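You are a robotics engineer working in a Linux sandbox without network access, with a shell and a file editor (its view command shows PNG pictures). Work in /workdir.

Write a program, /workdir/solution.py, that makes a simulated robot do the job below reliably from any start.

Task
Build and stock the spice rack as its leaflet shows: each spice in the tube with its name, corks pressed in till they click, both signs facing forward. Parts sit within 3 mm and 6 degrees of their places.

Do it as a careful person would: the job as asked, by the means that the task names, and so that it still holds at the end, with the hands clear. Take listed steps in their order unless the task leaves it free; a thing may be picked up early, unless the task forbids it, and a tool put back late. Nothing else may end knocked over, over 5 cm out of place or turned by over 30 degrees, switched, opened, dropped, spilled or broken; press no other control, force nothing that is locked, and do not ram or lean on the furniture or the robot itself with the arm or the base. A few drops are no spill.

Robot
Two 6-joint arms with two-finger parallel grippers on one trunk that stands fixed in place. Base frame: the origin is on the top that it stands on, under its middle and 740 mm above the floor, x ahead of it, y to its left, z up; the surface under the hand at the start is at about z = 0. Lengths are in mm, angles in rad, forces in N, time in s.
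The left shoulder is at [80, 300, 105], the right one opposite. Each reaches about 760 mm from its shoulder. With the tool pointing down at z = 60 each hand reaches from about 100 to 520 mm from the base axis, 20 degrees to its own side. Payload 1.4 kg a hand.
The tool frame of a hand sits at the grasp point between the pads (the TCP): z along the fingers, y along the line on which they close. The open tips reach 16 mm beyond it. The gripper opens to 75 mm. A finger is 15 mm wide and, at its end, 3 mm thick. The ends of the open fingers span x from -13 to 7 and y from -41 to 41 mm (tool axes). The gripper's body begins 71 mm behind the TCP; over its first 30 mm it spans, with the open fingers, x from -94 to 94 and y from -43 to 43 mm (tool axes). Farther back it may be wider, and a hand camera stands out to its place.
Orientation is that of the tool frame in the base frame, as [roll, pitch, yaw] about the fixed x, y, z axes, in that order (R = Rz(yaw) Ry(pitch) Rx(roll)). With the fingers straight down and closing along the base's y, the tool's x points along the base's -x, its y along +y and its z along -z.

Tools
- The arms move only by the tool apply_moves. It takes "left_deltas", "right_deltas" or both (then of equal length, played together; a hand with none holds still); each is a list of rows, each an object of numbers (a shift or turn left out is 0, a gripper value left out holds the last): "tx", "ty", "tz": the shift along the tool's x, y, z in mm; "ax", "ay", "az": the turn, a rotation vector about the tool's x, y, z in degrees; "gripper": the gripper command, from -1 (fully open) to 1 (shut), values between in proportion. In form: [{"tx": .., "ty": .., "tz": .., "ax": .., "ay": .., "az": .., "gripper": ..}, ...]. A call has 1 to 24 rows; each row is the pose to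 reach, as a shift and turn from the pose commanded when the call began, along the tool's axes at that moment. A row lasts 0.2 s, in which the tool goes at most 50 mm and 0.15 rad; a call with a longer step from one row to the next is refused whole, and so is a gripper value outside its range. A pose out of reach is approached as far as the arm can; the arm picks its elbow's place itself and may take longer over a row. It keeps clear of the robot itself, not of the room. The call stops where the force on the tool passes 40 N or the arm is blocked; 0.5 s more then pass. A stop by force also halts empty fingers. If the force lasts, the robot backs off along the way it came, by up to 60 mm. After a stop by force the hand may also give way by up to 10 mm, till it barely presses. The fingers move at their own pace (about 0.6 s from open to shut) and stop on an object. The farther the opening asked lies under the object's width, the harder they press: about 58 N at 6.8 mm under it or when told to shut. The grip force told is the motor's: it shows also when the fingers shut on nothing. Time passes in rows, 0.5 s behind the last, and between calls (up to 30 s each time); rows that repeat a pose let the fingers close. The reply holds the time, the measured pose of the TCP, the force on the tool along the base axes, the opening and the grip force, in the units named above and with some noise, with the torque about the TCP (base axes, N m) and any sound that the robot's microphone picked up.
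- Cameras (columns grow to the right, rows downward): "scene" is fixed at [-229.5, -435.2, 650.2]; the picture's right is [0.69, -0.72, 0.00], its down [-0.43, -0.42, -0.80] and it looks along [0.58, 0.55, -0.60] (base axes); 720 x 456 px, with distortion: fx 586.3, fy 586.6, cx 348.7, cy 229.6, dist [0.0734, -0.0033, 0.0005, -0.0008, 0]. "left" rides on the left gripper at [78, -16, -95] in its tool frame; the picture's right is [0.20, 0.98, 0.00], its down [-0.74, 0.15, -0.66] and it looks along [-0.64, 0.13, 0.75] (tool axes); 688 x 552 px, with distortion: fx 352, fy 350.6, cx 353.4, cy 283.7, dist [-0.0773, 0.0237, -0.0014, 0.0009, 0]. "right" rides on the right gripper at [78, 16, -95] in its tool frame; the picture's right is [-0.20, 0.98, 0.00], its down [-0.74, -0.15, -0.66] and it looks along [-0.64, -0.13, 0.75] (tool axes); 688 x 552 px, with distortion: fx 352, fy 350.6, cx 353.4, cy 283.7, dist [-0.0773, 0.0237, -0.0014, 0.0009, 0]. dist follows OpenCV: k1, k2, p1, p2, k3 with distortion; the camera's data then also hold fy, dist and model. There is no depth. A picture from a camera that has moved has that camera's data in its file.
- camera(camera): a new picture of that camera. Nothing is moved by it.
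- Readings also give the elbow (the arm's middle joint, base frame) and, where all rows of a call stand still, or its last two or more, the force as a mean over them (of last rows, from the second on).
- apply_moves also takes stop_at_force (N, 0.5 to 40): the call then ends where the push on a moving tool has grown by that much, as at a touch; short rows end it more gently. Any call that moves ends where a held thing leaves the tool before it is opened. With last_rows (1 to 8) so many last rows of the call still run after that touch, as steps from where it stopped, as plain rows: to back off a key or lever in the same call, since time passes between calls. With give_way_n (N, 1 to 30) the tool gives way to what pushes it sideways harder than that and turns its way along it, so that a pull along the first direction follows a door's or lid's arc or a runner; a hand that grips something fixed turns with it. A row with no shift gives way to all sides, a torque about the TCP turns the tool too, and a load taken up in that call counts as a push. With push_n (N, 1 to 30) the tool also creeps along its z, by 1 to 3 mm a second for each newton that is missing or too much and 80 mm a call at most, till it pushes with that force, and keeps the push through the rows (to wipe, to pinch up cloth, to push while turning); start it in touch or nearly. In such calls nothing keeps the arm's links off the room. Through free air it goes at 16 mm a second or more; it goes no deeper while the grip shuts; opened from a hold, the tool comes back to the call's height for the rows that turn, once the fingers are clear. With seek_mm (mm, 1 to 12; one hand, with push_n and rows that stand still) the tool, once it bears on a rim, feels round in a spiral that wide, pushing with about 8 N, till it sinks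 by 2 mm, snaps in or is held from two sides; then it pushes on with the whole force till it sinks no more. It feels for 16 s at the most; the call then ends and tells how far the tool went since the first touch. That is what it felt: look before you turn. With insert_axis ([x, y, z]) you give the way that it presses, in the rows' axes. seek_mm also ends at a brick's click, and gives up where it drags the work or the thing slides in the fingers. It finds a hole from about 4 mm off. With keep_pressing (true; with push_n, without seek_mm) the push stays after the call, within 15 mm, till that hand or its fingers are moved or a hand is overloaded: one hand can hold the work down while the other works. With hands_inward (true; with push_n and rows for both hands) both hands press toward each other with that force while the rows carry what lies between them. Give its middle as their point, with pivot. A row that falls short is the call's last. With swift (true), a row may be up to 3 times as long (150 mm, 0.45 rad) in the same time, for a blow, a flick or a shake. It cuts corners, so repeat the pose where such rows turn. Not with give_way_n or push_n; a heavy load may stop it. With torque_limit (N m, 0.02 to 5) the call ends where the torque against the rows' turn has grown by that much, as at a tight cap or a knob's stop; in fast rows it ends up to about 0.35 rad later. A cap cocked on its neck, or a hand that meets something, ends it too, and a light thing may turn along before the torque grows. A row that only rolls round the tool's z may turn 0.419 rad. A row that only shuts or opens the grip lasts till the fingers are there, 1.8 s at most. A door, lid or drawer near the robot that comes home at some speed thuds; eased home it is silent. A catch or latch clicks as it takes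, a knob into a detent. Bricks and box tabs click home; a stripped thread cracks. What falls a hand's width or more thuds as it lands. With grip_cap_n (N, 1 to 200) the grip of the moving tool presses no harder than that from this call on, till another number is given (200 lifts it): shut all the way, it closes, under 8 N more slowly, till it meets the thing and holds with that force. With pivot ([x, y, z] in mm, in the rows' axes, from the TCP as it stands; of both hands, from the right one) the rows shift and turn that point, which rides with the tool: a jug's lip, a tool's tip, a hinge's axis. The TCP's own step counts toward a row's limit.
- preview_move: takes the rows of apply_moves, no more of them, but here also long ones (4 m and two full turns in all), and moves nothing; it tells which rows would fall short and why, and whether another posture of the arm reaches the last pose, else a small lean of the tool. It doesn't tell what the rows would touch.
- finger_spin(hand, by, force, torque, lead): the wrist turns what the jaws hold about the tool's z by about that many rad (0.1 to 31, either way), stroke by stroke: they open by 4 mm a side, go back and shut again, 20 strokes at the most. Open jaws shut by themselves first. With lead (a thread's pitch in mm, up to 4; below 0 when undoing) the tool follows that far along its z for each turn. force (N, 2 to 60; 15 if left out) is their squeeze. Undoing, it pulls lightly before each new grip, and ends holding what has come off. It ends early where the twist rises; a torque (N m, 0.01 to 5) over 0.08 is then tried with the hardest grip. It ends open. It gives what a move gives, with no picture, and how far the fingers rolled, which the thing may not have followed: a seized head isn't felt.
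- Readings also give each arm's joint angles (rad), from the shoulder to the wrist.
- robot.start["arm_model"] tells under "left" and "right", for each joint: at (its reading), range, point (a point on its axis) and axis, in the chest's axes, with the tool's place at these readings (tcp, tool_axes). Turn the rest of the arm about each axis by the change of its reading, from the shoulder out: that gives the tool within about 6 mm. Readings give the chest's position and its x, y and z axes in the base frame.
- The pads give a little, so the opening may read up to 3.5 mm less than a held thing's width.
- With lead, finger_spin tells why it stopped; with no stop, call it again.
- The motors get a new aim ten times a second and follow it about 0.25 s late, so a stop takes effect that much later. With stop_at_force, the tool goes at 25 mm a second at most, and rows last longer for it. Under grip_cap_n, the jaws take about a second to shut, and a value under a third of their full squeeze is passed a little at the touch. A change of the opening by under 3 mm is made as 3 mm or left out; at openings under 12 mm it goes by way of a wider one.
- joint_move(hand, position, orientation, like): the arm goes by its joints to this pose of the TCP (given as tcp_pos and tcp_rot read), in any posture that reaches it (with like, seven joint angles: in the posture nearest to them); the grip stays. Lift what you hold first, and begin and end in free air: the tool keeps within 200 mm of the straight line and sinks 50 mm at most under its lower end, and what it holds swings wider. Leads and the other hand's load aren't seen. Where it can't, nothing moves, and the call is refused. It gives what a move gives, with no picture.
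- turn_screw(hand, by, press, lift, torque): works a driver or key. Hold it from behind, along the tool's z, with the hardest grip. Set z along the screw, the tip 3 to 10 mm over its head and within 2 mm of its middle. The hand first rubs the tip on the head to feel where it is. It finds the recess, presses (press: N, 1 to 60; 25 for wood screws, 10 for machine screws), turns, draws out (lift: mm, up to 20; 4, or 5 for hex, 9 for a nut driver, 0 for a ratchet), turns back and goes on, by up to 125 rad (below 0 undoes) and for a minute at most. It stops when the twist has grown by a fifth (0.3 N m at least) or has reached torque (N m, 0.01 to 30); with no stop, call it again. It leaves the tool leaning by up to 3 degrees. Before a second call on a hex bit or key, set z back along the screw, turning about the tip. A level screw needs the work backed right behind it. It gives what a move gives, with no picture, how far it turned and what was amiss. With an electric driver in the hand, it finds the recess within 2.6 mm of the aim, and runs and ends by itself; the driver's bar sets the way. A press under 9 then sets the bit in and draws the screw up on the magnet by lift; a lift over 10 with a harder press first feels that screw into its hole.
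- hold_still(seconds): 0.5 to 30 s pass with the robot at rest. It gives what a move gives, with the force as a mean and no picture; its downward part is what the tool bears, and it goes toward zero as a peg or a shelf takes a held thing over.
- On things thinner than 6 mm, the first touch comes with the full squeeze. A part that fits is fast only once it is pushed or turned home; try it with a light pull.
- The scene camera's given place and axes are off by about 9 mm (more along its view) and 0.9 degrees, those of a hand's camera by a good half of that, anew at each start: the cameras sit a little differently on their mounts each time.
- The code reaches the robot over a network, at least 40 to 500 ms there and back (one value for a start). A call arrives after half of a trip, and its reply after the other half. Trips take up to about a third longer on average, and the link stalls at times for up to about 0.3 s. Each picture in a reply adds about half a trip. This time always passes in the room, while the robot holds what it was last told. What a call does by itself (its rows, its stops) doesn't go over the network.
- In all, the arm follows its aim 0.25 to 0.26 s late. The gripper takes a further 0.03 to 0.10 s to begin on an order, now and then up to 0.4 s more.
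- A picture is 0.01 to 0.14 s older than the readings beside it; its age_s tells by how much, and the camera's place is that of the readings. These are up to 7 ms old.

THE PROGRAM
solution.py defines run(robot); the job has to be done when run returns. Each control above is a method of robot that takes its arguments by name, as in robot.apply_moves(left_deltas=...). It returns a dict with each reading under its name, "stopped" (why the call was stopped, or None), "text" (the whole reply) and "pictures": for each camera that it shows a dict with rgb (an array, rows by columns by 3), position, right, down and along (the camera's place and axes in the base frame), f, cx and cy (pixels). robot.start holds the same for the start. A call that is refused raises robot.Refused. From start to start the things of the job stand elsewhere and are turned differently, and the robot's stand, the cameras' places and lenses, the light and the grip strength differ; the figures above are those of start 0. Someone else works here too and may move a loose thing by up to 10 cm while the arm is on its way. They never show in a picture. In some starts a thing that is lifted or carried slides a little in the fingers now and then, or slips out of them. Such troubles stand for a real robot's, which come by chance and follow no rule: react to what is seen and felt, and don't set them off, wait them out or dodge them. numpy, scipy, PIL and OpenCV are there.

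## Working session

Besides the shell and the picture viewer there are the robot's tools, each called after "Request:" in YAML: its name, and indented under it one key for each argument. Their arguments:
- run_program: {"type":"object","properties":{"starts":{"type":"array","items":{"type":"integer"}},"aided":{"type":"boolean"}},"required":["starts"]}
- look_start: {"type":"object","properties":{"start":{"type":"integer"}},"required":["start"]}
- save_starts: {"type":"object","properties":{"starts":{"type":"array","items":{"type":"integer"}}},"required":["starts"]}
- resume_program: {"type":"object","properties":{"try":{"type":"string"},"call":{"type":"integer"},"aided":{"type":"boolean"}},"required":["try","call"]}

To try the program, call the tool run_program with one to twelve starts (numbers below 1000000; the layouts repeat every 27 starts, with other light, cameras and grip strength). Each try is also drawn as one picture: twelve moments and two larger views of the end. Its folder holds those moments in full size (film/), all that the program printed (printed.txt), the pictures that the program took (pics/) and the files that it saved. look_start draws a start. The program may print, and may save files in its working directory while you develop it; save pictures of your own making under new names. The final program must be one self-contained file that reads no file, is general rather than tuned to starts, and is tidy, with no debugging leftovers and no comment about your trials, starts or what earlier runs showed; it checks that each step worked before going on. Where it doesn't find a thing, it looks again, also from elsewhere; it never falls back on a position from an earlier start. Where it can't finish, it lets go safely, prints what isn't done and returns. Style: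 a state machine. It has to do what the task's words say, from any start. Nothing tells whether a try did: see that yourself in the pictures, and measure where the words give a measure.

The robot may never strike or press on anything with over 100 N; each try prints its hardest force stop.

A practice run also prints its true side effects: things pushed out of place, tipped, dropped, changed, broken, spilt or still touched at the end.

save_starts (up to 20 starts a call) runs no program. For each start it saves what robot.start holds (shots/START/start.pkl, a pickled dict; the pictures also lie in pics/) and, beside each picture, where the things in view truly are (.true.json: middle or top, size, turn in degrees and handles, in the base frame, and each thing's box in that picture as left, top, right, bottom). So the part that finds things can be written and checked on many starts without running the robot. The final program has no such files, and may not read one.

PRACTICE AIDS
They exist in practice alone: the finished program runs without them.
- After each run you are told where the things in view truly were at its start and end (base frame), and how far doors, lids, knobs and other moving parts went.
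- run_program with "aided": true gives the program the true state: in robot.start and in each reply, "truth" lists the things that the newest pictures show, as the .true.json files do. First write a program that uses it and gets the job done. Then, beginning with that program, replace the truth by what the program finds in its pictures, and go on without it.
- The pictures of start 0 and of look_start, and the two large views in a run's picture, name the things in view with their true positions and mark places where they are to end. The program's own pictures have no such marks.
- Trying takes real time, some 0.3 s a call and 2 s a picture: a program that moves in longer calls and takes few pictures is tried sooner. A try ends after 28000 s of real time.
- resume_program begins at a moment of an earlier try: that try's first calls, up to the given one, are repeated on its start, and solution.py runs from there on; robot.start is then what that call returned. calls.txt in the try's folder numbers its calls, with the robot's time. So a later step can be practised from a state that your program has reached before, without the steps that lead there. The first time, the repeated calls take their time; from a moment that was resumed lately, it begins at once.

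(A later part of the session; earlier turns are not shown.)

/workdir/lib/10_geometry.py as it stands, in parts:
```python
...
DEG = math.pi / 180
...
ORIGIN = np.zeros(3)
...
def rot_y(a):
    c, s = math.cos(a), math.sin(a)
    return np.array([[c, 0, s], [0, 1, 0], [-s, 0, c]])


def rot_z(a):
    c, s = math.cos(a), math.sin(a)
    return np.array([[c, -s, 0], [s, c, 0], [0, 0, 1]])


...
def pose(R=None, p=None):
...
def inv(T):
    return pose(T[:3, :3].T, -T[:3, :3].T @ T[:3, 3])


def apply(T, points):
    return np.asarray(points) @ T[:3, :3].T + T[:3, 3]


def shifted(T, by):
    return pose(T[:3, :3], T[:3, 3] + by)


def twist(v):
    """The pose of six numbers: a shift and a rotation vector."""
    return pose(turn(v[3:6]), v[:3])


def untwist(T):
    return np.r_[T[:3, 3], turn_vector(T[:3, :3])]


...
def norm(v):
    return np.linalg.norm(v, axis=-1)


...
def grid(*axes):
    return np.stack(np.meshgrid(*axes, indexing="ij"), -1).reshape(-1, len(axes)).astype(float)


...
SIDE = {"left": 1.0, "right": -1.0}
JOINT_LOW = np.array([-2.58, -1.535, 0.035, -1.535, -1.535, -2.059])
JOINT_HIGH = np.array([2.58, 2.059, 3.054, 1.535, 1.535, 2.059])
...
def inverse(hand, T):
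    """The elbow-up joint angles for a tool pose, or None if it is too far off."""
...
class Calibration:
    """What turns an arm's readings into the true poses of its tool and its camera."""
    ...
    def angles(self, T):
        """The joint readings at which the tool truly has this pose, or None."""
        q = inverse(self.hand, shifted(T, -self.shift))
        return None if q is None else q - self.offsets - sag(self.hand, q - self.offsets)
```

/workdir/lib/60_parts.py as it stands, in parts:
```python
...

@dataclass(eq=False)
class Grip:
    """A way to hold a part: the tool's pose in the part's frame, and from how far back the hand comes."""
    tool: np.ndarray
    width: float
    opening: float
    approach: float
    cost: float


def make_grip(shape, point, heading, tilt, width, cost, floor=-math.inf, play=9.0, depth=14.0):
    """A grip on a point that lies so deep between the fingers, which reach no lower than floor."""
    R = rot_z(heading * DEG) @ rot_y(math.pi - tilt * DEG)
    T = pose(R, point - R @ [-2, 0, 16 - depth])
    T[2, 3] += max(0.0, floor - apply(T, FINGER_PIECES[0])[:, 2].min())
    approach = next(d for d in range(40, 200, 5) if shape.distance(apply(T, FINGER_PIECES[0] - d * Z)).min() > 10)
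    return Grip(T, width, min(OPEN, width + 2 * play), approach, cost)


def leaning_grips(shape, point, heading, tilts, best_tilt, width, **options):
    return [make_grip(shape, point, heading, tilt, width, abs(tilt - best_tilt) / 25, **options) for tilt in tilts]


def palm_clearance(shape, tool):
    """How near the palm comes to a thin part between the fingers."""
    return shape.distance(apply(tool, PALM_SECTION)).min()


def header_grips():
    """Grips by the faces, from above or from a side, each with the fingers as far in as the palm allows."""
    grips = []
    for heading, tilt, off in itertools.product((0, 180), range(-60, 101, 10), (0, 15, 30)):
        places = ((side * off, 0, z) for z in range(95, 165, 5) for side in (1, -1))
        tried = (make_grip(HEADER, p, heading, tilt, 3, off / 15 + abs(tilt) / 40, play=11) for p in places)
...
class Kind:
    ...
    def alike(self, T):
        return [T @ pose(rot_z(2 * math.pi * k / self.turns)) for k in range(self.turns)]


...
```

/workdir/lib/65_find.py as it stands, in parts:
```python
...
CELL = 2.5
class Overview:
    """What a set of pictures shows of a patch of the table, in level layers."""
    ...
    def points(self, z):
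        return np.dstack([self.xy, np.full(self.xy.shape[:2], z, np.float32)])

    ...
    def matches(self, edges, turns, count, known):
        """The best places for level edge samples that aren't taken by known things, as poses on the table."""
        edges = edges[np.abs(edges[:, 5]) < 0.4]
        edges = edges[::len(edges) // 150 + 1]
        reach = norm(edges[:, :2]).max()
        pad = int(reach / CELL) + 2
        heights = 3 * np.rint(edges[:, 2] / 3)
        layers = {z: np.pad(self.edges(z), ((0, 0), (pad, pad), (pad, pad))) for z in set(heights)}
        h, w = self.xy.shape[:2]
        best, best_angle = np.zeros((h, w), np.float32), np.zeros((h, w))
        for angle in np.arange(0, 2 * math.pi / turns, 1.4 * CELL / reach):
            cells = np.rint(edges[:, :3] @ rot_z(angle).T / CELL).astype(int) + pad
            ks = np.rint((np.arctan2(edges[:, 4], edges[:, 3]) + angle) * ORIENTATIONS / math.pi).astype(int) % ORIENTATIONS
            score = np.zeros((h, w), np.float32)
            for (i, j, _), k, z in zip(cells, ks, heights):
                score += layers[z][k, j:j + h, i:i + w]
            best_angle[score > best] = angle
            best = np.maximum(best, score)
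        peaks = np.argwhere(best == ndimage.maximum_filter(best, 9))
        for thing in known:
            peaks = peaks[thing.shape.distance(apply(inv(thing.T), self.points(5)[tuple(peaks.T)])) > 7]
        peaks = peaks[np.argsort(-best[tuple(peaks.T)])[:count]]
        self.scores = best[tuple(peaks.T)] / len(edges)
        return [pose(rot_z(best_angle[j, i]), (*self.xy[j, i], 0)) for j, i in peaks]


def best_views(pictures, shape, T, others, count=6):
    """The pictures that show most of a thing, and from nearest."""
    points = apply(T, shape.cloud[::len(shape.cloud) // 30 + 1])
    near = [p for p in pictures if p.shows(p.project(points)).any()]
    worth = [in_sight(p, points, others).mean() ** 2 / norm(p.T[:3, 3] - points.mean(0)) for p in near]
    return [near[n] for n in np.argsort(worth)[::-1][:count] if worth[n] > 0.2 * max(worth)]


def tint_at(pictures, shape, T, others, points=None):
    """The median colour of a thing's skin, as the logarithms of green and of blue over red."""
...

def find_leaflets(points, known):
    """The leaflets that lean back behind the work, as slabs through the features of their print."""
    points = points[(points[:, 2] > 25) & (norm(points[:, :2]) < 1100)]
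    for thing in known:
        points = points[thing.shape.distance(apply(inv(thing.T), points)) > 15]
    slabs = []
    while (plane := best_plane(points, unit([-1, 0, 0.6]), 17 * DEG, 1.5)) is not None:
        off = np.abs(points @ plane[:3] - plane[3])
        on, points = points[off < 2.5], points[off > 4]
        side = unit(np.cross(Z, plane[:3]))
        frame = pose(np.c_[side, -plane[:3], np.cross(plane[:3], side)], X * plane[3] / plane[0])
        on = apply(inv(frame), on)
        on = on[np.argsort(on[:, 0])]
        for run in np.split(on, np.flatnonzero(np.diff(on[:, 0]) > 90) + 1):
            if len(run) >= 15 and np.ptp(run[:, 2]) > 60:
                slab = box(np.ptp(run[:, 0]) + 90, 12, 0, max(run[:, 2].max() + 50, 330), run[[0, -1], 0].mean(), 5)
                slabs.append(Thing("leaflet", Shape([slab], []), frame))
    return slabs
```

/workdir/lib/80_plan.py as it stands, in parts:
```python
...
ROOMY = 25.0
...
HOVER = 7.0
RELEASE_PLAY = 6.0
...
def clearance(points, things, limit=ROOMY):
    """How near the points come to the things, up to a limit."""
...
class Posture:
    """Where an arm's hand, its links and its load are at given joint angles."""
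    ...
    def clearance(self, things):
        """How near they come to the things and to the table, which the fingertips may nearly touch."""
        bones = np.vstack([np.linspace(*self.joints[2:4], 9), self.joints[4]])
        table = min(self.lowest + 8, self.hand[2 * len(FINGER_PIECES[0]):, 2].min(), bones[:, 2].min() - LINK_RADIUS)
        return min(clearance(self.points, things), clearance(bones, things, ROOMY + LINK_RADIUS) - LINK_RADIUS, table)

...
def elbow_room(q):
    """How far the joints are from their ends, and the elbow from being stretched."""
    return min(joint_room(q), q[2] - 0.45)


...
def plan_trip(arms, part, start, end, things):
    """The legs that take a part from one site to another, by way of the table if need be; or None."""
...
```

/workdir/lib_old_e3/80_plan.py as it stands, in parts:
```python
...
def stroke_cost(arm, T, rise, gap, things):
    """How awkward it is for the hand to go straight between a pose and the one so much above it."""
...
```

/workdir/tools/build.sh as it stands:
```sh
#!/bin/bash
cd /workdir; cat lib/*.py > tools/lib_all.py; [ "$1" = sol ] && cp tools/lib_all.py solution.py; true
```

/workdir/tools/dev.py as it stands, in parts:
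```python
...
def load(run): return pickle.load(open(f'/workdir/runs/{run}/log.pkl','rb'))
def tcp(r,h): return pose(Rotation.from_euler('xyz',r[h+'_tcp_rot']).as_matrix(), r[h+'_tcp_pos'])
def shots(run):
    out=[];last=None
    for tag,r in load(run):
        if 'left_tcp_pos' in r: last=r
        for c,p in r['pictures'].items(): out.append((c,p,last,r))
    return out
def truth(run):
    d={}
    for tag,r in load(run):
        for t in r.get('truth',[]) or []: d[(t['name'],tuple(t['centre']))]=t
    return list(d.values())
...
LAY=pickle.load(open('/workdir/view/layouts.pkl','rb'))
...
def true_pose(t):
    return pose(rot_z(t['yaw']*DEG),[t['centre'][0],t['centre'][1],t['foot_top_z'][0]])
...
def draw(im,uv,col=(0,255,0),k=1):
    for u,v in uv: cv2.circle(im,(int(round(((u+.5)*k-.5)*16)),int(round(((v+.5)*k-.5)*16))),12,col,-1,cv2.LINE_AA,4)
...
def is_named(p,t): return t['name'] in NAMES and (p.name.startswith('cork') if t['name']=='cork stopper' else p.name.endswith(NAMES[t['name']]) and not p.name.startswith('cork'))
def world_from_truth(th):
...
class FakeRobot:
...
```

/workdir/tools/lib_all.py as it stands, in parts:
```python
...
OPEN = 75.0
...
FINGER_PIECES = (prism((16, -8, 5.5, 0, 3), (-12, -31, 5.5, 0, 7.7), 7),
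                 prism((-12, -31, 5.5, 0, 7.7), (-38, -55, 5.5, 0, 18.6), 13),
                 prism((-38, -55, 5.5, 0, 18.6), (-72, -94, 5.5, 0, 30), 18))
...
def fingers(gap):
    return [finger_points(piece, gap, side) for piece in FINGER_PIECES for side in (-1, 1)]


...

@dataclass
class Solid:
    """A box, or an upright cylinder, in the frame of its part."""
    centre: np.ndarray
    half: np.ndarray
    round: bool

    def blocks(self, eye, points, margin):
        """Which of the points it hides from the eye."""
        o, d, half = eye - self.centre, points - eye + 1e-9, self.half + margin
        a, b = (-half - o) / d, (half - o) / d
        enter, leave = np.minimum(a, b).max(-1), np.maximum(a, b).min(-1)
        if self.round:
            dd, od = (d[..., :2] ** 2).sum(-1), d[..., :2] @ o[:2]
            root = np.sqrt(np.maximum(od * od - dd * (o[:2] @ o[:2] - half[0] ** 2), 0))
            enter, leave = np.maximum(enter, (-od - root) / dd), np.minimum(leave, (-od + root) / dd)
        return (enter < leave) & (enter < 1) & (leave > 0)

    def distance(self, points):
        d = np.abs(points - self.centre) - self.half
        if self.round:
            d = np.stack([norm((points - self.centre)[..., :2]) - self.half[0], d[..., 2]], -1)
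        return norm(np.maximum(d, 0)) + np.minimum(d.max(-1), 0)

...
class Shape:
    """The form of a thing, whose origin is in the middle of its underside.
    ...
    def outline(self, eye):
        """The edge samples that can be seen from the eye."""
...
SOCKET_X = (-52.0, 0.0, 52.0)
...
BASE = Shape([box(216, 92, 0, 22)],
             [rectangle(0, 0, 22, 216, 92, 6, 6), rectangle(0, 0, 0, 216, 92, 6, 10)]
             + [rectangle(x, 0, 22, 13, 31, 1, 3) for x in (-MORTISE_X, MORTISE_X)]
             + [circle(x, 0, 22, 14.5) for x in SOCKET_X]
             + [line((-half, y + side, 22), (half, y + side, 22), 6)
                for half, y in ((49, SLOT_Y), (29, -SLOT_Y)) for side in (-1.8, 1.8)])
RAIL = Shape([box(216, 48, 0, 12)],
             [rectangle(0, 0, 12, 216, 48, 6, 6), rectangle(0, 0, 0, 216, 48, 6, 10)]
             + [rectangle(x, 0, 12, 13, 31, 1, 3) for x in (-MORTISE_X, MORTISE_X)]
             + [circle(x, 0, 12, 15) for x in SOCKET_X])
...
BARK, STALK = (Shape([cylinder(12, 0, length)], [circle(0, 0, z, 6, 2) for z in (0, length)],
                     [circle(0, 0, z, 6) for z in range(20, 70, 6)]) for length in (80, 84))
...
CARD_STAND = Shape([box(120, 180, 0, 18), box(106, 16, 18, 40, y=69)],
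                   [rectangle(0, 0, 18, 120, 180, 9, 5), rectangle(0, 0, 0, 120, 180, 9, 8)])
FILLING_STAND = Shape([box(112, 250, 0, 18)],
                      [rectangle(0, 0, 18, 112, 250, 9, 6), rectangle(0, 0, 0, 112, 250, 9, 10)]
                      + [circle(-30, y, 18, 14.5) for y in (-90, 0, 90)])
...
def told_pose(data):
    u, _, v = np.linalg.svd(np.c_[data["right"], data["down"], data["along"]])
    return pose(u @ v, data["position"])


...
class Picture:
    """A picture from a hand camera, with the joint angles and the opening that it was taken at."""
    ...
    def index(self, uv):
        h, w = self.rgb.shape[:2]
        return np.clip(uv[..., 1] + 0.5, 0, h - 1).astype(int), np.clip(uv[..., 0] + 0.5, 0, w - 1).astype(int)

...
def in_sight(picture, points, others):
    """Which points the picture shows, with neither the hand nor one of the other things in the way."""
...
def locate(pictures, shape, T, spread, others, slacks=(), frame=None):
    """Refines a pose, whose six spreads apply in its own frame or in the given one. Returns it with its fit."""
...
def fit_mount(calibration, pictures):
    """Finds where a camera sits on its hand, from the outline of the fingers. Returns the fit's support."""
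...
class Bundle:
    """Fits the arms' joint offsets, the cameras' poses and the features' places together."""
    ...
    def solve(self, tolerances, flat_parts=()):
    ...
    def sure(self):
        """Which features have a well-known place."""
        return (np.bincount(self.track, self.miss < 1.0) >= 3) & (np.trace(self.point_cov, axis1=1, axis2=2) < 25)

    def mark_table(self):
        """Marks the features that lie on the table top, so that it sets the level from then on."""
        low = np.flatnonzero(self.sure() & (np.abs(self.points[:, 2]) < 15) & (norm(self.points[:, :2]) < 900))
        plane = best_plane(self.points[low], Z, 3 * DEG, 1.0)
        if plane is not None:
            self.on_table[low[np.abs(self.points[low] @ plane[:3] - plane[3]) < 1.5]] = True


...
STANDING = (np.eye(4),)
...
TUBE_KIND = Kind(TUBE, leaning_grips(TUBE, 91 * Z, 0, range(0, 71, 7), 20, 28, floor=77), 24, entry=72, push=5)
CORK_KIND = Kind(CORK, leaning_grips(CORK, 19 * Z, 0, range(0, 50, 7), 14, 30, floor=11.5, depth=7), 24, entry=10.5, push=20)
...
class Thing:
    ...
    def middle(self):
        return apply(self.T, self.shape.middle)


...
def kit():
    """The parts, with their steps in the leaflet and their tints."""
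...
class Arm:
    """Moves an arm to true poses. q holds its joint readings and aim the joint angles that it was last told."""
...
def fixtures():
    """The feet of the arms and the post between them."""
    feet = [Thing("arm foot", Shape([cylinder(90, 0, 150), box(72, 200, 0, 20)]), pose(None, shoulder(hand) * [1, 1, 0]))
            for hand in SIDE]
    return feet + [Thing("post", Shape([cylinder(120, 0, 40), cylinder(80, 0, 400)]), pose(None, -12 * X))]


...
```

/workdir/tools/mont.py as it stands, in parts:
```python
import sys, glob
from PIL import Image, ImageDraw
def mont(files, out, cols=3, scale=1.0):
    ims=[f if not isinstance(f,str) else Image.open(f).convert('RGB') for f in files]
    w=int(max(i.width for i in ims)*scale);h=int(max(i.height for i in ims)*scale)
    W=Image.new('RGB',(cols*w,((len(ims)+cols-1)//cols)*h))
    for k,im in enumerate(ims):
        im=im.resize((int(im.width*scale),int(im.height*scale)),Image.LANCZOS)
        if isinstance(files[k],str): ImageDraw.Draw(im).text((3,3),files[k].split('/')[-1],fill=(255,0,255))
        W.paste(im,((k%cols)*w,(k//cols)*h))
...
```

```bash
cd /workdir; python - <<'E'
p='/workdir/lib/65_find.py';s=open(p).read()
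s=s.replace("        self.scores = best[tuple(peaks.T)] / len(edges)\n","")
s=s.replace('''"""The best places for level edge samples that aren't taken by known things, as poses on the table."""''','''"""The best places for level edge samples that known things leave free, as scores and poses on the table."""''')
s=s.replace("return [pose(rot_z(best_angle[j, i]), (*self.xy[j, i], 0)) for j, i in peaks]","return [(best[j, i] / len(edges), pose(rot_z(best_angle[j, i]), (*self.xy[j, i], 0))) for j, i in peaks]")
s=s.replace('''    """The pictures that show most of a thing, and from nearest."""''','''    """The pictures of one hand that show most of a thing, and from nearest."""''')
s=s.replace('''    worth = [in_sight(p, points, others).mean() ** 2 / norm(p.T[:3, 3] - points.mean(0)) for p in near]
    return [near[n] for n in np.argsort(worth)[::-1][:count] if worth[n] > 0.2 * max(worth)]
''','''    worth = {p: in_sight(p, points, others).mean() ** 2 / norm(p.T[:3, 3] - points.mean(0)) for p in near}
    good = sorted((p for p in near if worth[p] > 0.2 * max(worth.values())), key=worth.get, reverse=True)
    return max(([p for p in good if p.hand == hand][:count] for hand in SIDE), key=lambda ps: sum(map(worth.get, ps[:3])))
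''')
s=s.replace('''def find_leaflets(points, known):''','''@dataclass
class Sighting:
    T: np.ndarray
    support: float
    tint: np.ndarray


def examine(pictures, shape, T, others, reach=3.0):
    """Fits a thing that rests within about reach of a pose."""
    views = best_views(pictures, shape, T, others)
    level = pose(None, apply(T, shape.middle))
    turning = 0 if shape.round and abs(T[2, 2]) > 0.99 else reach / shape.radius
    T, fit = locate(views, shape, T, np.array([reach, reach, 0.7, 0, 0, turning]), others, (6, 3) if reach > 2.5 else (), level)
    return Sighting(T, fit.support * min(1.0, fit.count / 60), tint_at(views, shape, T, others))


def from_above(shape, rest):
    """The edge samples of a thing at rest, as seen from high over it."""
    edges = shape.outline(apply(inv(rest), 1e4 * Z + X))
    return np.c_[apply(rest, edges[:, :3]), edges[:, 3:] @ rest[:3, :3].T]


def find_leaflets(points, known):''')
s=s.replace('Shape([slab], [])','Shape([slab])')
s+='''

class Clutter:
    """Whatever else stands on the table, as a field of distances. It serves in place of a shape."""
    STEP = 2 * CELL

    def __init__(self, low, heights):
        heights = ndimage.maximum_filter(heights, 3)[::2, ::2].T
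        self.low = np.r_[low, 0]
        free = (heights[:, :, None] == 0) | (heights[:, :, None] + 3 < np.arange(0, 221, self.STEP))
        free[0, 0, 0] = False
        self.field = (ndimage.distance_transform_edt(free) * self.STEP).astype(np.float32)
        self.middle = self.low + self.STEP * np.array(free.shape) / 2
        self.radius = norm(self.middle - self.low)

    def distance(self, points):
        cells = np.clip((points - self.low) / self.STEP + 0.5, 0, np.array(self.field.shape) - 1).astype(int)
        return self.field[tuple(np.moveaxis(cells, -1, 0))]

    def hides(self, eye, points):
        return np.any([self.distance(points + share * (eye - points)) == 0 for share in np.linspace(0.08, 0.7, 12)], 0)

'''
open(p,'w').write(s)
E
cat > lib/75_bench.py <<'E'

# ---------------------------------------------------------------------------------------------
# The bench and what is on it
# ---------------------------------------------------------------------------------------------

TABLE_LOW, TABLE_HIGH = (-20, -480), (680, 800)
CARD_PLACES = {"left upright": (-28, -5, 6), "right upright": (28, -5, 6), "price sign": (0, -72, 5), "header sign": (0, 69, 5)}
SPICE_PLACES = [(30, y, 5) for y in (-90, 0, 90)]
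TUBE_PLACES = [(-30, y, 5) for y in (-90, 0, 90)]


def assembly(placed):
    """One shape out of several, each given with its place."""
    solids = [Solid(s.centre + at, s.half, s.round) for shape, at in placed for s in shape.solids]
    return Shape(solids, [shape.edges + np.r_[at, 0, 0, 0] for shape, at in placed])


class Bench:
    """What is known about the things on the table. The pose of a thing that hasn't been found is None."""

    def __init__(self):
        self.parts = kit()
        self.base = self.parts[0]
        self.card_stand, self.filling_stand = Thing("card stand", CARD_STAND), Thing("filling stand", FILLING_STAND)
        self.scenery = fixtures()
        self.clutter = []

    def part(self, name):
        return next(part for part in self.parts if part.name == name)

    def step(self, number):
        return [part for part in self.parts if part.step == number]

    def things(self, *but):
        every = (*self.parts, self.card_stand, self.filling_stand, *self.scenery)
        return [thing for thing in every if thing.T is not None and thing not in but]

    def obstacles(self, *but):
        return self.things(*but) + self.clutter

    def find_flat_things(self, overview):
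        """Finds the base, the rail and the two stands."""
        stocked = assembly([(CARD_STAND, ORIGIN)] + [(self.part(name).shape, at) for name, at in CARD_PLACES.items()])
        for thing, shape in ((self.base, BASE), (self.card_stand, stocked), (self.filling_stand, FILLING_STAND),
                             (self.part("top rail"), RAIL)):
            others = self.things(thing)
            places = overview.matches(from_above(shape, np.eye(4)), 2 if shape in (BASE, RAIL) else 1, 3, others)
            seen = [(score, examine(overview.pictures, shape, T, others)) for score, T in places]
            score, best = max(seen, key=lambda pair: pair[0] * pair[1].support)
            thing.T = best.T if best.support > 0.3 else None
            thing.info = [(round(float(a), 2), round(b.support, 2)) for a, b in seen]

    def orient_base(self, pictures):
        """The front of the base is the side with the labels, of which the middle one is blue."""
        label = grid(np.arange(-18, 19, 6), [-46], [6, 8, 14, 16])
        near = min(self.base.T, self.base.T @ pose(rot_z(math.pi)), key=lambda T: apply(T, label)[:, 0].mean())
        blue = [tint_at(pictures, BASE, near, self.things(self.base), label + x * X)[1] for x in (0, SOCKET_X[0])]
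        self.base.T = near if blue[0] - blue[1] > 0.35 else near @ pose(rot_z(math.pi))
        self.base.info = blue

    def find_stocked_parts(self, pictures):
        """Finds the parts that wait in the stands, and tells the spices apart."""
        for name, at in CARD_PLACES.items():
            self.part(name).T = self.card_stand.T @ pose(None, at)
        for part in map(self.part, CARD_PLACES):
            seen = examine(pictures, part.shape, part.T, self.things(part), 1.5)
            part.T = seen.T
            part.info = seen
        places = [self.filling_stand.T @ pose(None, at) for at in SPICE_PLACES]
        self.assign(self.step(5), [examine(pictures, STALK, T, self.things(), 1.5) for T in places])

    def assign(self, parts, sightings):
        """Gives each sighting to the part whose tint it has."""
        choices = itertools.permutations(parts, min(len(parts), len(sightings)))
        best = min(choices, key=lambda chosen: sum(norm(part.tint - seen.tint) ** 2 for part, seen in zip(chosen, sightings)))
        for part, seen in zip(best, sightings):
            part.T = seen.T
            part.info = seen

    def sightings(self, overview, kind, rests, count):
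        """Places that look like a part of a kind, the likeliest first."""
        others, places = self.things(), []
        for rest in rests:
            turns = 1 if abs(rest[2, 2]) < 0.99 else 999 if kind.shape.round else kind.turns
            places += [T @ rest for _, T in overview.matches(from_above(kind.shape, rest), turns, count, others)]
        if kind is TUBE_KIND and self.filling_stand.T is not None:
            places += [self.filling_stand.T @ pose(None, at) for at in TUBE_PLACES]
        seen = sorted((examine(overview.pictures, kind.shape, T, others) for T in places), key=lambda s: -s.support)
        return [s for n, s in enumerate(seen) if all(norm(s.T[:3, 3] - better.T[:3, 3]) > 20 for better in seen[:n])]

    def map_clutter(self, overview):
        heights = overview.heights()
        for thing in self.things():
            level = heights if thing.name == "leaflet" else np.minimum(heights, thing.middle()[2])
            heights[thing.shape.distance(apply(inv(thing.T), np.dstack([overview.xy, level]))) < 14] = 0
        self.clutter = [Thing("clutter", Clutter(overview.low, heights), np.eye(4))]

E
cat >> tools/dev.py <<'E'
def unpack(o):
    return {**o,'pictures':{c:{**p,'rgb':cv2.imdecode(p['rgb'],1)} for c,p in o.get('pictures',{}).items()}}
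SURV={int(r.split('start')[1])%27:r.split('/')[-1] for r in glob.glob('/workdir/runs/006_*')+glob.glob('/workdir/runs/011_*')+glob.glob('/workdir/runs/012_*')}
def raw_survey(s):
    """arms with mounts, survey pictures (uncalibrated), truth"""
    run=SURV[s];arms={h:Arm(FakeRobot(s),h) for h in SIDE};tr=list(LAY[s])
    if run[:3]=='006':
        S=[(x[0],x[1],x[2]) for x in shots(run)[3:] if x[0]!='scene'];tr+=truth(run)
    else:
        S=[];last=None
        for n,k,o in load(run)[1]:
            if 'left_tcp_pos' in o: last=o
            if n=='camera': S.append((k['camera'],unpack(o)['pictures'][k['camera']],last));tr+=o.get('truth',[])
    for h,a in arms.items():
        F=[x for x in S if x[0]==h][:3]
        a.calibration=Calibration(h,twist(np.mean([untwist(inv(tcp(x[2],h))@told_pose(x[1])) for x in F],0)))
        a.sup=fit_mount(a.calibration,[Picture(x[1],a.calibration,x[2][h+'_finger_gap']) for x in F])
    P=[Picture(x[1],arms[x[0]].calibration,x[2][x[0]+'_finger_gap']) for x in S[6:]]
    return list(arms.values()),P,list({(t['name'],tuple(t['centre'])):t for t in tr if 'size' in t}.values())
def slim(P):
    for p in P: p.strength={};p.clear=None;p.smooth=None
def fat(P):
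    for p in P: p.smooth=cv2.GaussianBlur(p.rgb.astype(np.float32),(0,0),.8)
def surveyed(s):
    arms,P,B,tr,pts=pickle.load(open(f'/workdir/view/sv{s}.pkl','rb'));fat(P)
    N=Bench()
    for a,b in zip(N.parts+[N.card_stand,N.filling_stand],B): a.T=b
    N.scenery+=find_leaflets(pts,N.things())
    return arms,P,N,tr
def off(p,tr,T=None):
    T=p.T if T is None else T
    c=[true_pose(t) for t in tr if is_named(p,t)]
    if T is None or not c: return np.full(3,np.nan)
    return min((T[:3,3]-x[:3,3] for x in c),key=norm)
E
cat > tools/find1.py <<'E'
from dev import *
for s in map(int,sys.argv[1:]):
    if s not in SURV: continue
    t0=time.time();arms,P,tr=raw_survey(s);b=Bundle(P);b.solve((30,20,10,6,3,2,1,.7));b.mark_table();b.solve((3,1.5,.7));t1=time.time()
    B=Bench();B.find_flat_things(Overview(P,TABLE_LOW,TABLE_HIGH));t2=time.time();fl=[B.base,B.part('top rail'),B.card_stand,B.filling_stand]
    o='%d m%.2f/%.2f '%(s,arms[0].sup,arms[1].sup)+' '.join('%s'%(max(t.info,key=lambda x:x[0]*x[1]),)+'%.2f'%sorted(a*c for a,c in t.info)[-2] for t in fl)
    b.solve((3,3,2,2,1.5,1,1,.7,.7,.7),[t for t in fl if t.T is not None]);B.orient_base(P);B.find_stocked_parts(P);t3=time.time()
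    o+=' lab%s yaw%d'%(np.array(B.base.info),np.degrees(math.atan2(B.base.T[1,0],B.base.T[0,0])))
    o+=' err '+' '.join('%.0f'%norm(off(p,tr)) for p in B.parts if p.T is not None)+' sup '+' '.join('%d'%(100*p.info.support) for p in B.parts[1:] if isinstance(getattr(p,'info',0),Sighting))
    print(o,'%.0f %.0f %.0f'%(t1-t0,t2-t1,t3-t2),flush=True)
    slim(P)
    for a in arms: a.robot=None
    pickle.dump((arms,P,[t.T for t in B.parts+[B.card_stand,B.filling_stand]],tr,b.points[b.sure()]),open(f'view/sv{s}.pkl','wb'))
E
cat > tools/par <<'E'
#!/bin/bash
# par script args... : splits args over two processes
s=$1; shift; A=(); B=(); i=0
for a in "$@"; do if ((i++%2)); then B+=($a); else A+=($a); fi; done
/workdir/tools/build.sh
export OMP_NUM_THREADS=1 OPENBLAS_NUM_THREADS=1 PYTHONDONTWRITEBYTECODE=1 PYTHONPATH=$PYTHONPATH:/workdir/tools
python $s ${A[@]} > /tmp/a.txt 2>&1 & python $s ${B[@]} > /tmp/b.txt 2>&1; wait; sort -s -n -k1,1 /tmp/a.txt /tmp/b.txt
E
chmod +x tools/par; tools/par tools/find1.py 0 1 2 3 4 5 6 7 8 9 10 11 12 13 14 15 16 19 21 23
```

```text
0 m0.94/0.95 (0.34, 0.71)0.07 (0.34, 0.81)0.09 (0.17, 0.72)0.02 (0.26, 0.63)0.11 lab[ 0.12 -0.94] yaw-80 err 2 2 3 1 1 2 1 1 2 sup 73 68 76 45 65 86 74 9 8 3
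1 m0.94/0.95 (0.31, 0.69)0.07 (0.31, 0.65)0.07 (0.16, 0.72)0.02 (0.3, 0.73)0.12 lab[-0.02 -0.92] yaw-78 err 2 2 2 1 2 2 2 1 2 sup 80 67 65 42 70 78 70 9 9 3
2 m0.93/0.93 (0.33, 0.7)0.07 (0.28, 0.81)0.08 (0.18, 0.67)0.03 (0.29, 0.68)0.11 lab[-0.07 -1.05] yaw-75 err 2 2 1 3 2 3 2 2 1 sup 79 64 66 43 65 78 59 9 8 3
3 m0.95/0.94 (0.23, 0.66)0.05 (0.22, 0.4)0.06 (0.07, 0.49)0.02 (0.27, 0.59)0.07 lab[-0.28 -0.89] yaw-99 err 5 5 5 7 3 3 3 4 5 sup 59 65 56 41 61 72 63 8 7 3
4 m0.95/0.94 (0.36, 0.75)0.07 (0.33, 0.8)0.08 (0.2, 0.69)0.02 (0.31, 0.7)0.12 lab[ 0.   -0.99] yaw-84 err 2 2 2 1 1 3 2 1 1 sup 71 69 72 44 65 79 67 8 8 3
5 m0.95/0.93 (0.23, 0.7)0.05 (0.21, 0.55)0.05 (0.08, 0.63)0.02 (0.25, 0.55)0.07 lab[-0.21 -0.87] yaw-91 err 4 4 5 3 4 4 3 3 4 sup 68 70 68 45 68 86 61 7 7 3
6 m0.93/0.95 (0.19, 0.55)0.03 (0.2, 0.66)0.06 (0.08, 0.58)0.01 (0.25, 0.49)0.07 lab[-0.09 -0.89] yaw-106 err 5 5 5 5 3 3 3 4 4 sup 62 67 57 43 53 73 56 7 8 3
7 m0.95/0.95 (0.34, 0.76)0.08 (0.33, 0.82)0.08 (0.17, 0.73)0.03 (0.28, 0.66)0.11 lab[-0.03 -0.96] yaw-87 err 2 2 3 0 1 2 1 1 2 sup 74 71 73 47 72 83 60 8 8 3
8 m0.95/0.96 (0.35, 0.73)0.07 (0.29, 0.77)0.07 (0.16, 0.65)0.02 (0.28, 0.63)0.07 lab[-0.13 -1.  ] yaw-100 err 2 1 1 1 1 2 1 2 2 sup 76 67 71 45 62 76 69 8 7 3
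9 m0.95/0.95 (0.31, 0.76)0.07 (0.27, 0.71)0.06 (0.14, 0.65)0.03 (0.31, 0.74)0.11 lab[-0.23 -0.95] yaw-110 err 1 0 1 2 2 1 3 2 2 sup 65 74 73 49 69 78 63 8 7 3
10 m0.95/0.91 (0.33, 0.69)0.07 (0.27, 0.69)0.07 (0.18, 0.57)0.02 (0.31, 0.65)0.10 lab[-0.13 -0.89] yaw-96 err 1 1 1 2 0 1 0 2 2 sup 72 65 67 44 66 66 55 8 8 3
11 m0.96/0.95 (0.32, 0.8)0.08 (0.31, 0.84)0.10 (0.18, 0.7)0.03 (0.28, 0.78)0.11 lab[-0.09 -0.94] yaw-94 err 2 2 2 1 1 1 1 1 2 sup 67 76 72 48 75 81 63 8 8 3
12 m0.96/0.95 (0.34, 0.78)0.08 (0.33, 0.87)0.10 (0.18, 0.69)0.03 (0.31, 0.76)0.13 lab[ 0.03 -0.95] yaw-91 err 1 1 1 1 1 1 1 2 1 sup 75 67 74 49 70 72 72 8 8 3
13 m0.93/0.95 (0.29, 0.7)0.06 (0.29, 0.78)0.10 (0.12, 0.7)0.03 (0.32, 0.73)0.11 lab[-0.16 -0.93] yaw-92 err 1 1 1 2 2 3 1 3 2 sup 75 61 65 44 59 76 63 8 8 3
14 m0.95/0.94 (0.27, 0.68)0.05 (0.27, 0.77)0.08 (0.1, 0.63)0.02 (0.26, 0.6)0.07 lab[-0.05 -0.89] yaw-91 err 4 3 3 2 2 3 3 2 3 sup 64 73 67 44 62 79 63 8 7 3
15 m0.95/0.95 (0.31, 0.75)0.08 (0.33, 0.82)0.09 (0.2, 0.72)0.02 (0.3, 0.71)0.11 lab[-0.16 -1.  ] yaw-87 err 1 2 2 1 1 1 1 1 1 sup 73 68 65 47 63 81 63 8 8 3
16 m0.96/0.93 (0.32, 0.74)0.07 (0.18, 0.76)0.04 (0.16, 0.69)0.02 (0.3, 0.7)0.10 lab[-0.08 -0.8 ] yaw-93 err 2 2 1 4 3 4 3 2 2 sup 67 74 63 49 70 82 58 7 7 3
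19 m0.94/0.92 (0.35, 0.81)0.08 (0.34, 0.81)0.09 (0.19, 0.62)0.02 (0.32, 0.75)0.12 lab[-0.95 -0.96] yaw82 err 1 2 2 1 1 1 1 3 2 sup 68 62 75 50 68 66 65 8 8 3
21 m0.95/0.96 (0.36, 0.7)0.07 (0.35, 0.83)0.10 (0.19, 0.73)0.02 (0.27, 0.65)0.10 lab[-0.1  -1.02] yaw-100 err 2 3 2 1 2 3 2 1 2 sup 74 75 71 43 70 81 73 7 9 3
23 m0.95/0.95 (0.32, 0.76)0.07 (0.29, 0.85)0.07 (0.13, 0.68)0.02 (0.29, 0.68)0.10 lab[ 0.02 -0.86] yaw-93 err 3 3 2 2 3 4 3 1 2 sup 71 72 65 48 67 89 62 7 8 3
```

```bash
cd /workdir; cat > tools/find2.py <<'E'
from dev import *
for s in map(int,sys.argv[1:]):
    arms,P,B,tr=surveyed(s);t0=time.time();O=Overview(P,TABLE_LOW,TABLE_HIGH);o='%d'%s
    S=B.sightings(O,TUBE_KIND,STANDING,7);tubes=B.step(4)
    def hit(x,ps): return any(norm(off(p,tr,x.T))<9 for p in ps)
    o+=' T '+' '.join(('*' if hit(x,tubes) else '')+'%d'%(100*x.support) for x in S[:5])
    B.assign(tubes,S[:3]);o+=' e'+','.join('%.0f'%norm(off(p,tr)) for p in tubes)+' dt%.2f'%max(norm(p.tint-p.info.tint) for p in tubes)
    S=B.sightings(O,CORK_KIND,STANDING,14);c=B.step(6)
    o+=' C '+' '.join(('*' if hit(x,c) else '')+'%d(%d,%d)'%(100*x.support,*(100*(x.tint-c[0].tint))) for i,x in enumerate(S) if i<5 or hit(x,c))
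    print(o,'%.0fs'%(time.time()-t0),flush=True)
E
tools/par tools/find2.py 0 1 2 3 4 5 6 7 8 9 10 11 12 13 14 15 16 19 21 23
```

```text
0 T *76 *73 *63 34 30 e1,2,2 dt0.17 C *78(2,3) *70(1,0) *64(2,0) 38(-1,-7) 37(-26,-55) 7s
1 T *76 *75 *72 35 32 e2,2,1 dt0.26 C *72(-2,-7) *71(-2,-6) *71(0,0) 40(-26,-54) 37(2,3) 6s
2 T *72 *71 *68 34 28 e2,2,3 dt0.20 C *68(-4,-11) *60(1,3) *60(4,8) 38(-2,-6) 37(2,5) 5s
3 T *77 *67 *64 27 25 e1,2,2 dt0.40 C *56(1,2) *48(0,0) 34(10,27) 33(-24,-51) 32(8,11) 5s
4 T *77 *73 *71 34 31 e2,2,1 dt0.20 C *72(1,2) *69(2,4) *58(2,1) 38(-25,-47) 37(-24,-55) 5s
5 T *73 *70 *68 38 35 e2,4,2 dt0.27 C *70(1,0) *69(1,2) *63(1,0) 42(-6,0) 37(11,28) 5s
6 T *65 *62 *54 33 29 e3,3,2 dt0.40 C *57(-1,-8) *54(2,0) *52(0,-1) 42(14,32) 34(-58,-48) 5s
7 T *76 *73 *69 42 40 e2,2,2 dt0.29 C *71(0,1) *67(0,3) 42(-27,-48) 41(-28,-60) 40(-2,-5) 5s
8 T *72 *71 *71 37 28 e1,1,1 dt0.21 C *74(-1,0) *73(-2,-4) *67(-2,-8) 40(14,40) 35(-28,-63) 5s
9 T *81 *73 *71 31 29 e3,3,2 dt0.29 C *67(0,3) *65(0,0) *53(-4,-5) 45(-34,-69) 38(1,5) 6s
10 T *69 *68 *63 37 31 e1,1,2 dt0.33 C *64(1,0) *63(3,5) 42(-20,-33) 35(-23,-54) 34(-22,-36) 6s
11 T *81 *79 *77 31 29 e2,1,1 dt0.38 C *69(0,1) *68(-2,-2) 53(19,53) *52(0,-1) 41(-30,-63) 6s
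12 T *80 *69 *67 36 34 e1,2,2 dt0.32 C *69(4,8) *68(3,5) *66(0,0) 40(-27,-50) 39(-27,-58) 6s
13 T *69 *49 *47 35 35 e1,2,1 dt0.37 C *68(-1,-1) *68(0,0) *49(1,3) 39(-26,-49) 38(15,43) 6s
14 T *70 *67 *61 33 26 e3,3,2 dt0.27 C *68(0,0) *67(3,5) *64(2,3) 34(0,-28) 33(0,-23) 7s
15 T *79 *78 *76 38 34 e1,1,1 dt0.19 C *67(-2,-5) *64(-3,-6) *62(-4,-10) 38(-32,-69) 38(14,38) 6s
16 T *76 *69 *68 45 26 e5,4,5 dt0.30 C *69(4,10) *67(2,5) *65(2,7) 43(0,-36) 38(1,-26) 5s
19 T *72 *71 *68 32 32 e1,1,2 dt0.36 C *66(5,10) *60(6,10) *58(4,6) 39(-23,-55) 37(-23,-47) 5s
21 T *79 *73 *68 33 33 e3,2,2 dt0.57 C *74(-1,2) *71(-2,-4) 43(9,30) 35(11,36) 35(30,67) 5s
23 T *75 *75 *72 33 32 e1,3,3 dt0.25 C *76(0,3) *71(0,-4) *63(1,0) 42(18,47) 38(0,-41) 6s
```

```bash
cd /workdir; python - <<'E'
p='/workdir/lib/60_parts.py';s=open(p).read()
i=s.index('@dataclass(eq=False)\nclass Grip');j=s.index('def leaning_grips')
s=s[:i]+'''@dataclass(eq=False)
class Grip:
    """A way to hold a part: the tool's pose in the part's frame."""
    shape: Shape
    tool: np.ndarray
    width: float
    opening: float
    cost: float

    @functools.cached_property
    def exits(self):
        """The straight moves that take the fingers off the part, in tool axes."""
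        found = []
        for way in (rot_y(angle * DEG) @ -Z for angle in (0, 30, -30, 60, -60, 85, -85)):
            for distance in range(40, 125, 5):
                tool = self.tool @ pose(None, distance * way)
                if palm_clearance(self.shape, tool) < 8:
                    break
                if self.shape.distance(apply(tool, np.vstack(FINGER_PIECES[:2]))).min() > 10:
                    found.append(distance * way)
                    break
        return found


def make_grip(shape, point, heading, tilt, width, cost, floor=-math.inf, play=9.0, depth=14.0):
    """A grip on a point that lies so deep between the fingers, which reach no lower than floor."""
    R = rot_z(heading * DEG) @ rot_y(math.pi - tilt * DEG)
    T = pose(R, point - R @ [-2, 0, 16 - depth])
    T[2, 3] += max(0.0, floor - apply(T, FINGER_PIECES[0])[:, 2].min())
    return Grip(shape, T, width, min(OPEN, width + 2 * play), cost)


'''+s[j:]
s=s.replace('"""How near the palm comes to a thin part between the fingers."""','"""How near the palm comes to a part between the fingers."""')
open(p,'w').write(s)

p='/workdir/lib/80_plan.py';s=open(p).read()
i=s.index('@dataclass\nclass Hold');j=s.index('@dataclass\nclass Leg')
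s=s[:i]+'''def stroke_cost(arm, T, way, gap, things):
    """How awkward it is for the hand to go straight from a pose by so much; without bound if it can't."""
    ends = []
    for P in (T, shifted(T, way)):
        q = inverse(arm.hand, P)
        q = None if q is None or elbow_room(q) < -4 * DEG else arm.calibration.angles(P)
        if q is None or elbow_room(q) < 1.5 * DEG or any(np.abs(q - barred).max() < 4 * DEG for barred in arm.barred):
            return math.inf
        ends.append(q)
    clear, berth = ROOMY, math.inf
    for q in np.linspace(*ends, 2 + int(norm(way) / 25)):
        posture = Posture(arm, q, gap)
        clear, berth = min(clear, posture.clearance(things)), min(berth, posture.berth())
        if clear < 1.5 or berth < 40:
            return math.inf
    return (3 * math.exp(-min(map(elbow_room, ends)) / (3 * DEG)) + 2 * max(0.0, 1.0 - ends[0][2])
            + 0.3 * np.abs(ends[0][4:]).sum() + 8 * math.exp(-clear / 5) + max(0.0, 100 - berth) / 12)


@dataclass
class Hold:
    """An arm with a grip on a part at a pose. The part comes and goes by rise, the empty hand by way of back."""
    arm: Arm
    grip: Grip
    T: np.ndarray
    rise: float
    back: np.ndarray = None
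    cost: float = math.inf

    @property
    def tool(self):
        return self.T @ self.grip.tool

    def key_poses(self):
        return self.tool, shifted(self.tool, self.rise * Z), shifted(self.tool, self.back)

    def rate(self, opening, things):
        """Chooses the empty hand's way and sets the cost."""
        lift = stroke_cost(self.arm, self.tool, self.rise * Z, self.grip.width, things)
        for n, way in enumerate(self.grip.exits):
            back = self.tool[:3, :3] @ way
            if self.cost > lift + 0.5 * n and back[2] > -5:
                cost = max(lift, stroke_cost(self.arm, self.tool, back, opening, things)) + 0.2 * n
                if cost < self.cost:
                    self.cost, self.back = cost, back


class Site:
    """A pose at which a part is taken or, given a rise, left. It knows the best hold for each arm and grip."""

    def __init__(self, part, T, things, rise=None):
        self.T, self.things = T, things
        self.placing = rise is not None
        self.rise = rise if self.placing else self.way_out(part.shape)
        self.poses = part.kind.alike(T)
        self.holds = {}

    def way_out(self, shape):
        """How far a part has to be lifted to be free of what is around it."""
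        heights = range(20, 130, 6)
        return next((h for h in heights if clearance(apply(self.T, shape.cloud) + h * Z, self.things) > 6), heights[0])

    def hold(self, arm, grip):
        if (arm, grip) not in self.holds:
            holds = [Hold(arm, grip, T, self.rise) for T in self.poses]
            for hold in holds:
                hold.rate(grip.width + 2 * RELEASE_PLAY if self.placing else grip.opening, self.things)
            self.holds[arm, grip] = min(holds, key=lambda hold: hold.cost)
        return self.holds[arm, grip]


'''+s[j:]
open(p,'w').write(s)
E
cat >> tools/dev.py <<'E'
def layout2(s):
    arms,P,B,tr=surveyed(s);f=f'/workdir/view/cl{s}.pkl'
    for a in arms: a.barred=[];a.calibration=Calibration(a.hand,np.eye(4))
    base,parts,st=world_from_truth(tr)
    for p,q in zip(B.parts,[base]+parts):
        if p.step in (4,6): p.T=q.T
    if not os.path.exists(f):
        B.map_clutter(Overview(P,TABLE_LOW,TABLE_HIGH));pickle.dump(B.clutter,open(f,'wb'))
    B.clutter=pickle.load(open(f,'rb'))
    return arms,P,B,tr
E
cat > tools/plans.py <<'E'
from dev import *
def tl(h): return '%s%d'%(h.arm.hand[0],round(math.degrees(math.acos(-h.tool[2,2]))))
for s in map(int,sys.argv[1:]):
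    arms,P,B,tr=layout2(s);o='';t0=time.time();base=B.base
    if base.T[1,0]>0: base.T=base.T@pose(rot_z(math.pi))
    for p in B.parts[1:]:
        goal=shifted(base.T@p.seat,p.kind.drop*Z)
        if p.T is None: p.T=base.T@p.seat;continue
        for oth in (B.obstacles(p),B.things(p)):
            t1=time.time()
            a=Site(p,p.T,oth);b=Site(p,goal,[t for t in oth if t is not p.host or t.kind is not TUBE_KIND],p.kind.entry-p.kind.drop+HOVER)
            legs=plan_trip(arms,p,a,b,oth)
            if not legs: o+=' %s:NONE(%d,%d;%d,%d)'%(p.name[:5],*p.T[:2,3],*(sum(h.cost<1e9 for h in x.holds.values()) for x in (a,b)));continue
            elif len(legs)>1 or legs[0].cost>(8 if p.step==7 else 6): o+=' %s:'%p.name[:5]+'+'.join('%s(%.1f,%.1f)'%(tl(l.pick),l.pick.cost,l.place.cost) for l in legs)+'[%.0fs]'%(time.time()-t1)
            break
        p.T=base.T@p.seat
    print(s,'%.0fs'%(time.time()-t0),o,flush=True)
E
tools/par tools/plans.py 0 1 2 3 4 5 6 7 8 9 10 11 12 13 14 15 16 19 21 23
```

```text
0 8s  heade:r30(3.5,4.4)[0s]
1 10s 
2 8s  cork :l35(5.1,0.5)[1s]
3 11s  heade:l30(2.1,2.0)+l0(1.8,4.6)[3s]
4 11s  heade:r50(2.3,2.0)[0s]
5 12s  price:l50(2.9,5.3)[0s] heade:l40(1.9,1.2)+l0(2.0,3.6)[3s]
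6 11s  cork :l7(6.3,0.9)[1s] heade:l30(2.7,1.5)+l0(1.8,3.7)[3s]
7 7s  red t:l21(5.5,3.0)[0s] heade:r50(3.6,1.7)[0s]
8 11s 
9 11s  top r:NONE(172,274;0,9) top r:l14(6.1,0.6)[0s]
10 8s 
11 9s  top r:NONE(287,293;0,9) price:l40(3.0,4.8)[0s] heade:NONE(435,67;23,0) heade:NONE(435,67;28,0)
12 11s 
13 9s  top r:NONE(254,84;0,13)
14 8s  heade:l20(1.8,4.9)[0s]
15 12s  top r:r42(4.2,0.5)[0s]
16 12s  cork :NONE(132,349;0,8) cork :l0(6.2,1.9)[0s] price:l45(6.0,4.2)[0s] heade:l20(3.0,0.2)+l0(1.2,3.7)[3s]
19 10s  top r:l35(6.1,0.6)[0s]
21 9s 
23 16s  heade:NONE(430,147;8,26) heade:NONE(430,147;13,26)
```

```bash
cd /workdir; cat >> tools/dev.py <<'E'
def why(arm,T,way,gap,things):
    qs=[arm.calibration.angles(P) for P in (T,shifted(T,way))]
    if any(q is None for q in qs): return 'reach'
    r=np.min([np.minimum(q-JOINT_LOW,JOINT_HIGH-q) for q in qs],0)/DEG
    if r.min()<1.5: return 'j%d:%d'%(r.argmin()+1,r.min())
    if min(q[2] for q in qs)<.48: return 'stretch'
    Ps=[Posture(arm,q,gap) for q in np.linspace(*qs,4)]
    if min(p.berth() for p in Ps)<40: return 'berth'
    c=min((min(p.clearance([t]) for p in Ps),t.name[:6]) for t in things);return '%s:%.0f'%c[::-1]
def diag(arm,part,site):
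    for g in part.kind.grips:
        for T in site.poses:
            G=T@g.tool;w=why(arm,G,site.rise*Z,g.width,site.things)
            if w[0]!='j' and w!='reach': print(' ',g.tool[:3,3].round(),g.tool[:3,2].round(1),g.tool[:3,1].round(),'%.1f'%g.cost,w,[(e.round()[[0,2]].tolist(),why(arm,G,G[:3,:3]@e,g.width+12,site.things)) for e in g.exits])
E
tools/py - <<E
from dev import *
s=11;arms,P,B,tr=layout2(s);base=B.base
for p in B.parts[1:-1]: p.T=base.T@p.seat
p=B.parts[-1];oth=B.things(p)
diag(arms[0],p,Site(p,base.T@p.seat,oth,19))
ims=[]
for s in (9,11,13,16):
    arms,P,B,tr=layout2(s);F=B.clutter[0].shape.field;H=(F==0).sum(2).T*5
    col=cv2.applyColorMap(np.clip(H*1.7,0,255).astype(np.uint8),cv2.COLORMAP_JET);col[H==0]=0;col=cv2.resize(col,None,fx=2.5,fy=2.5,interpolation=0)
    for t in B.things():
        if t.name!='leaflet': draw(col,(apply(t.T,t.shape.cloud)[::2,:2]-TABLE_LOW)/2,(120,120,120))
    ims.append(col[::-1])
cv2.imwrite('view/a.png',np.hstack(ims))
E
```

```text
(no output)
```

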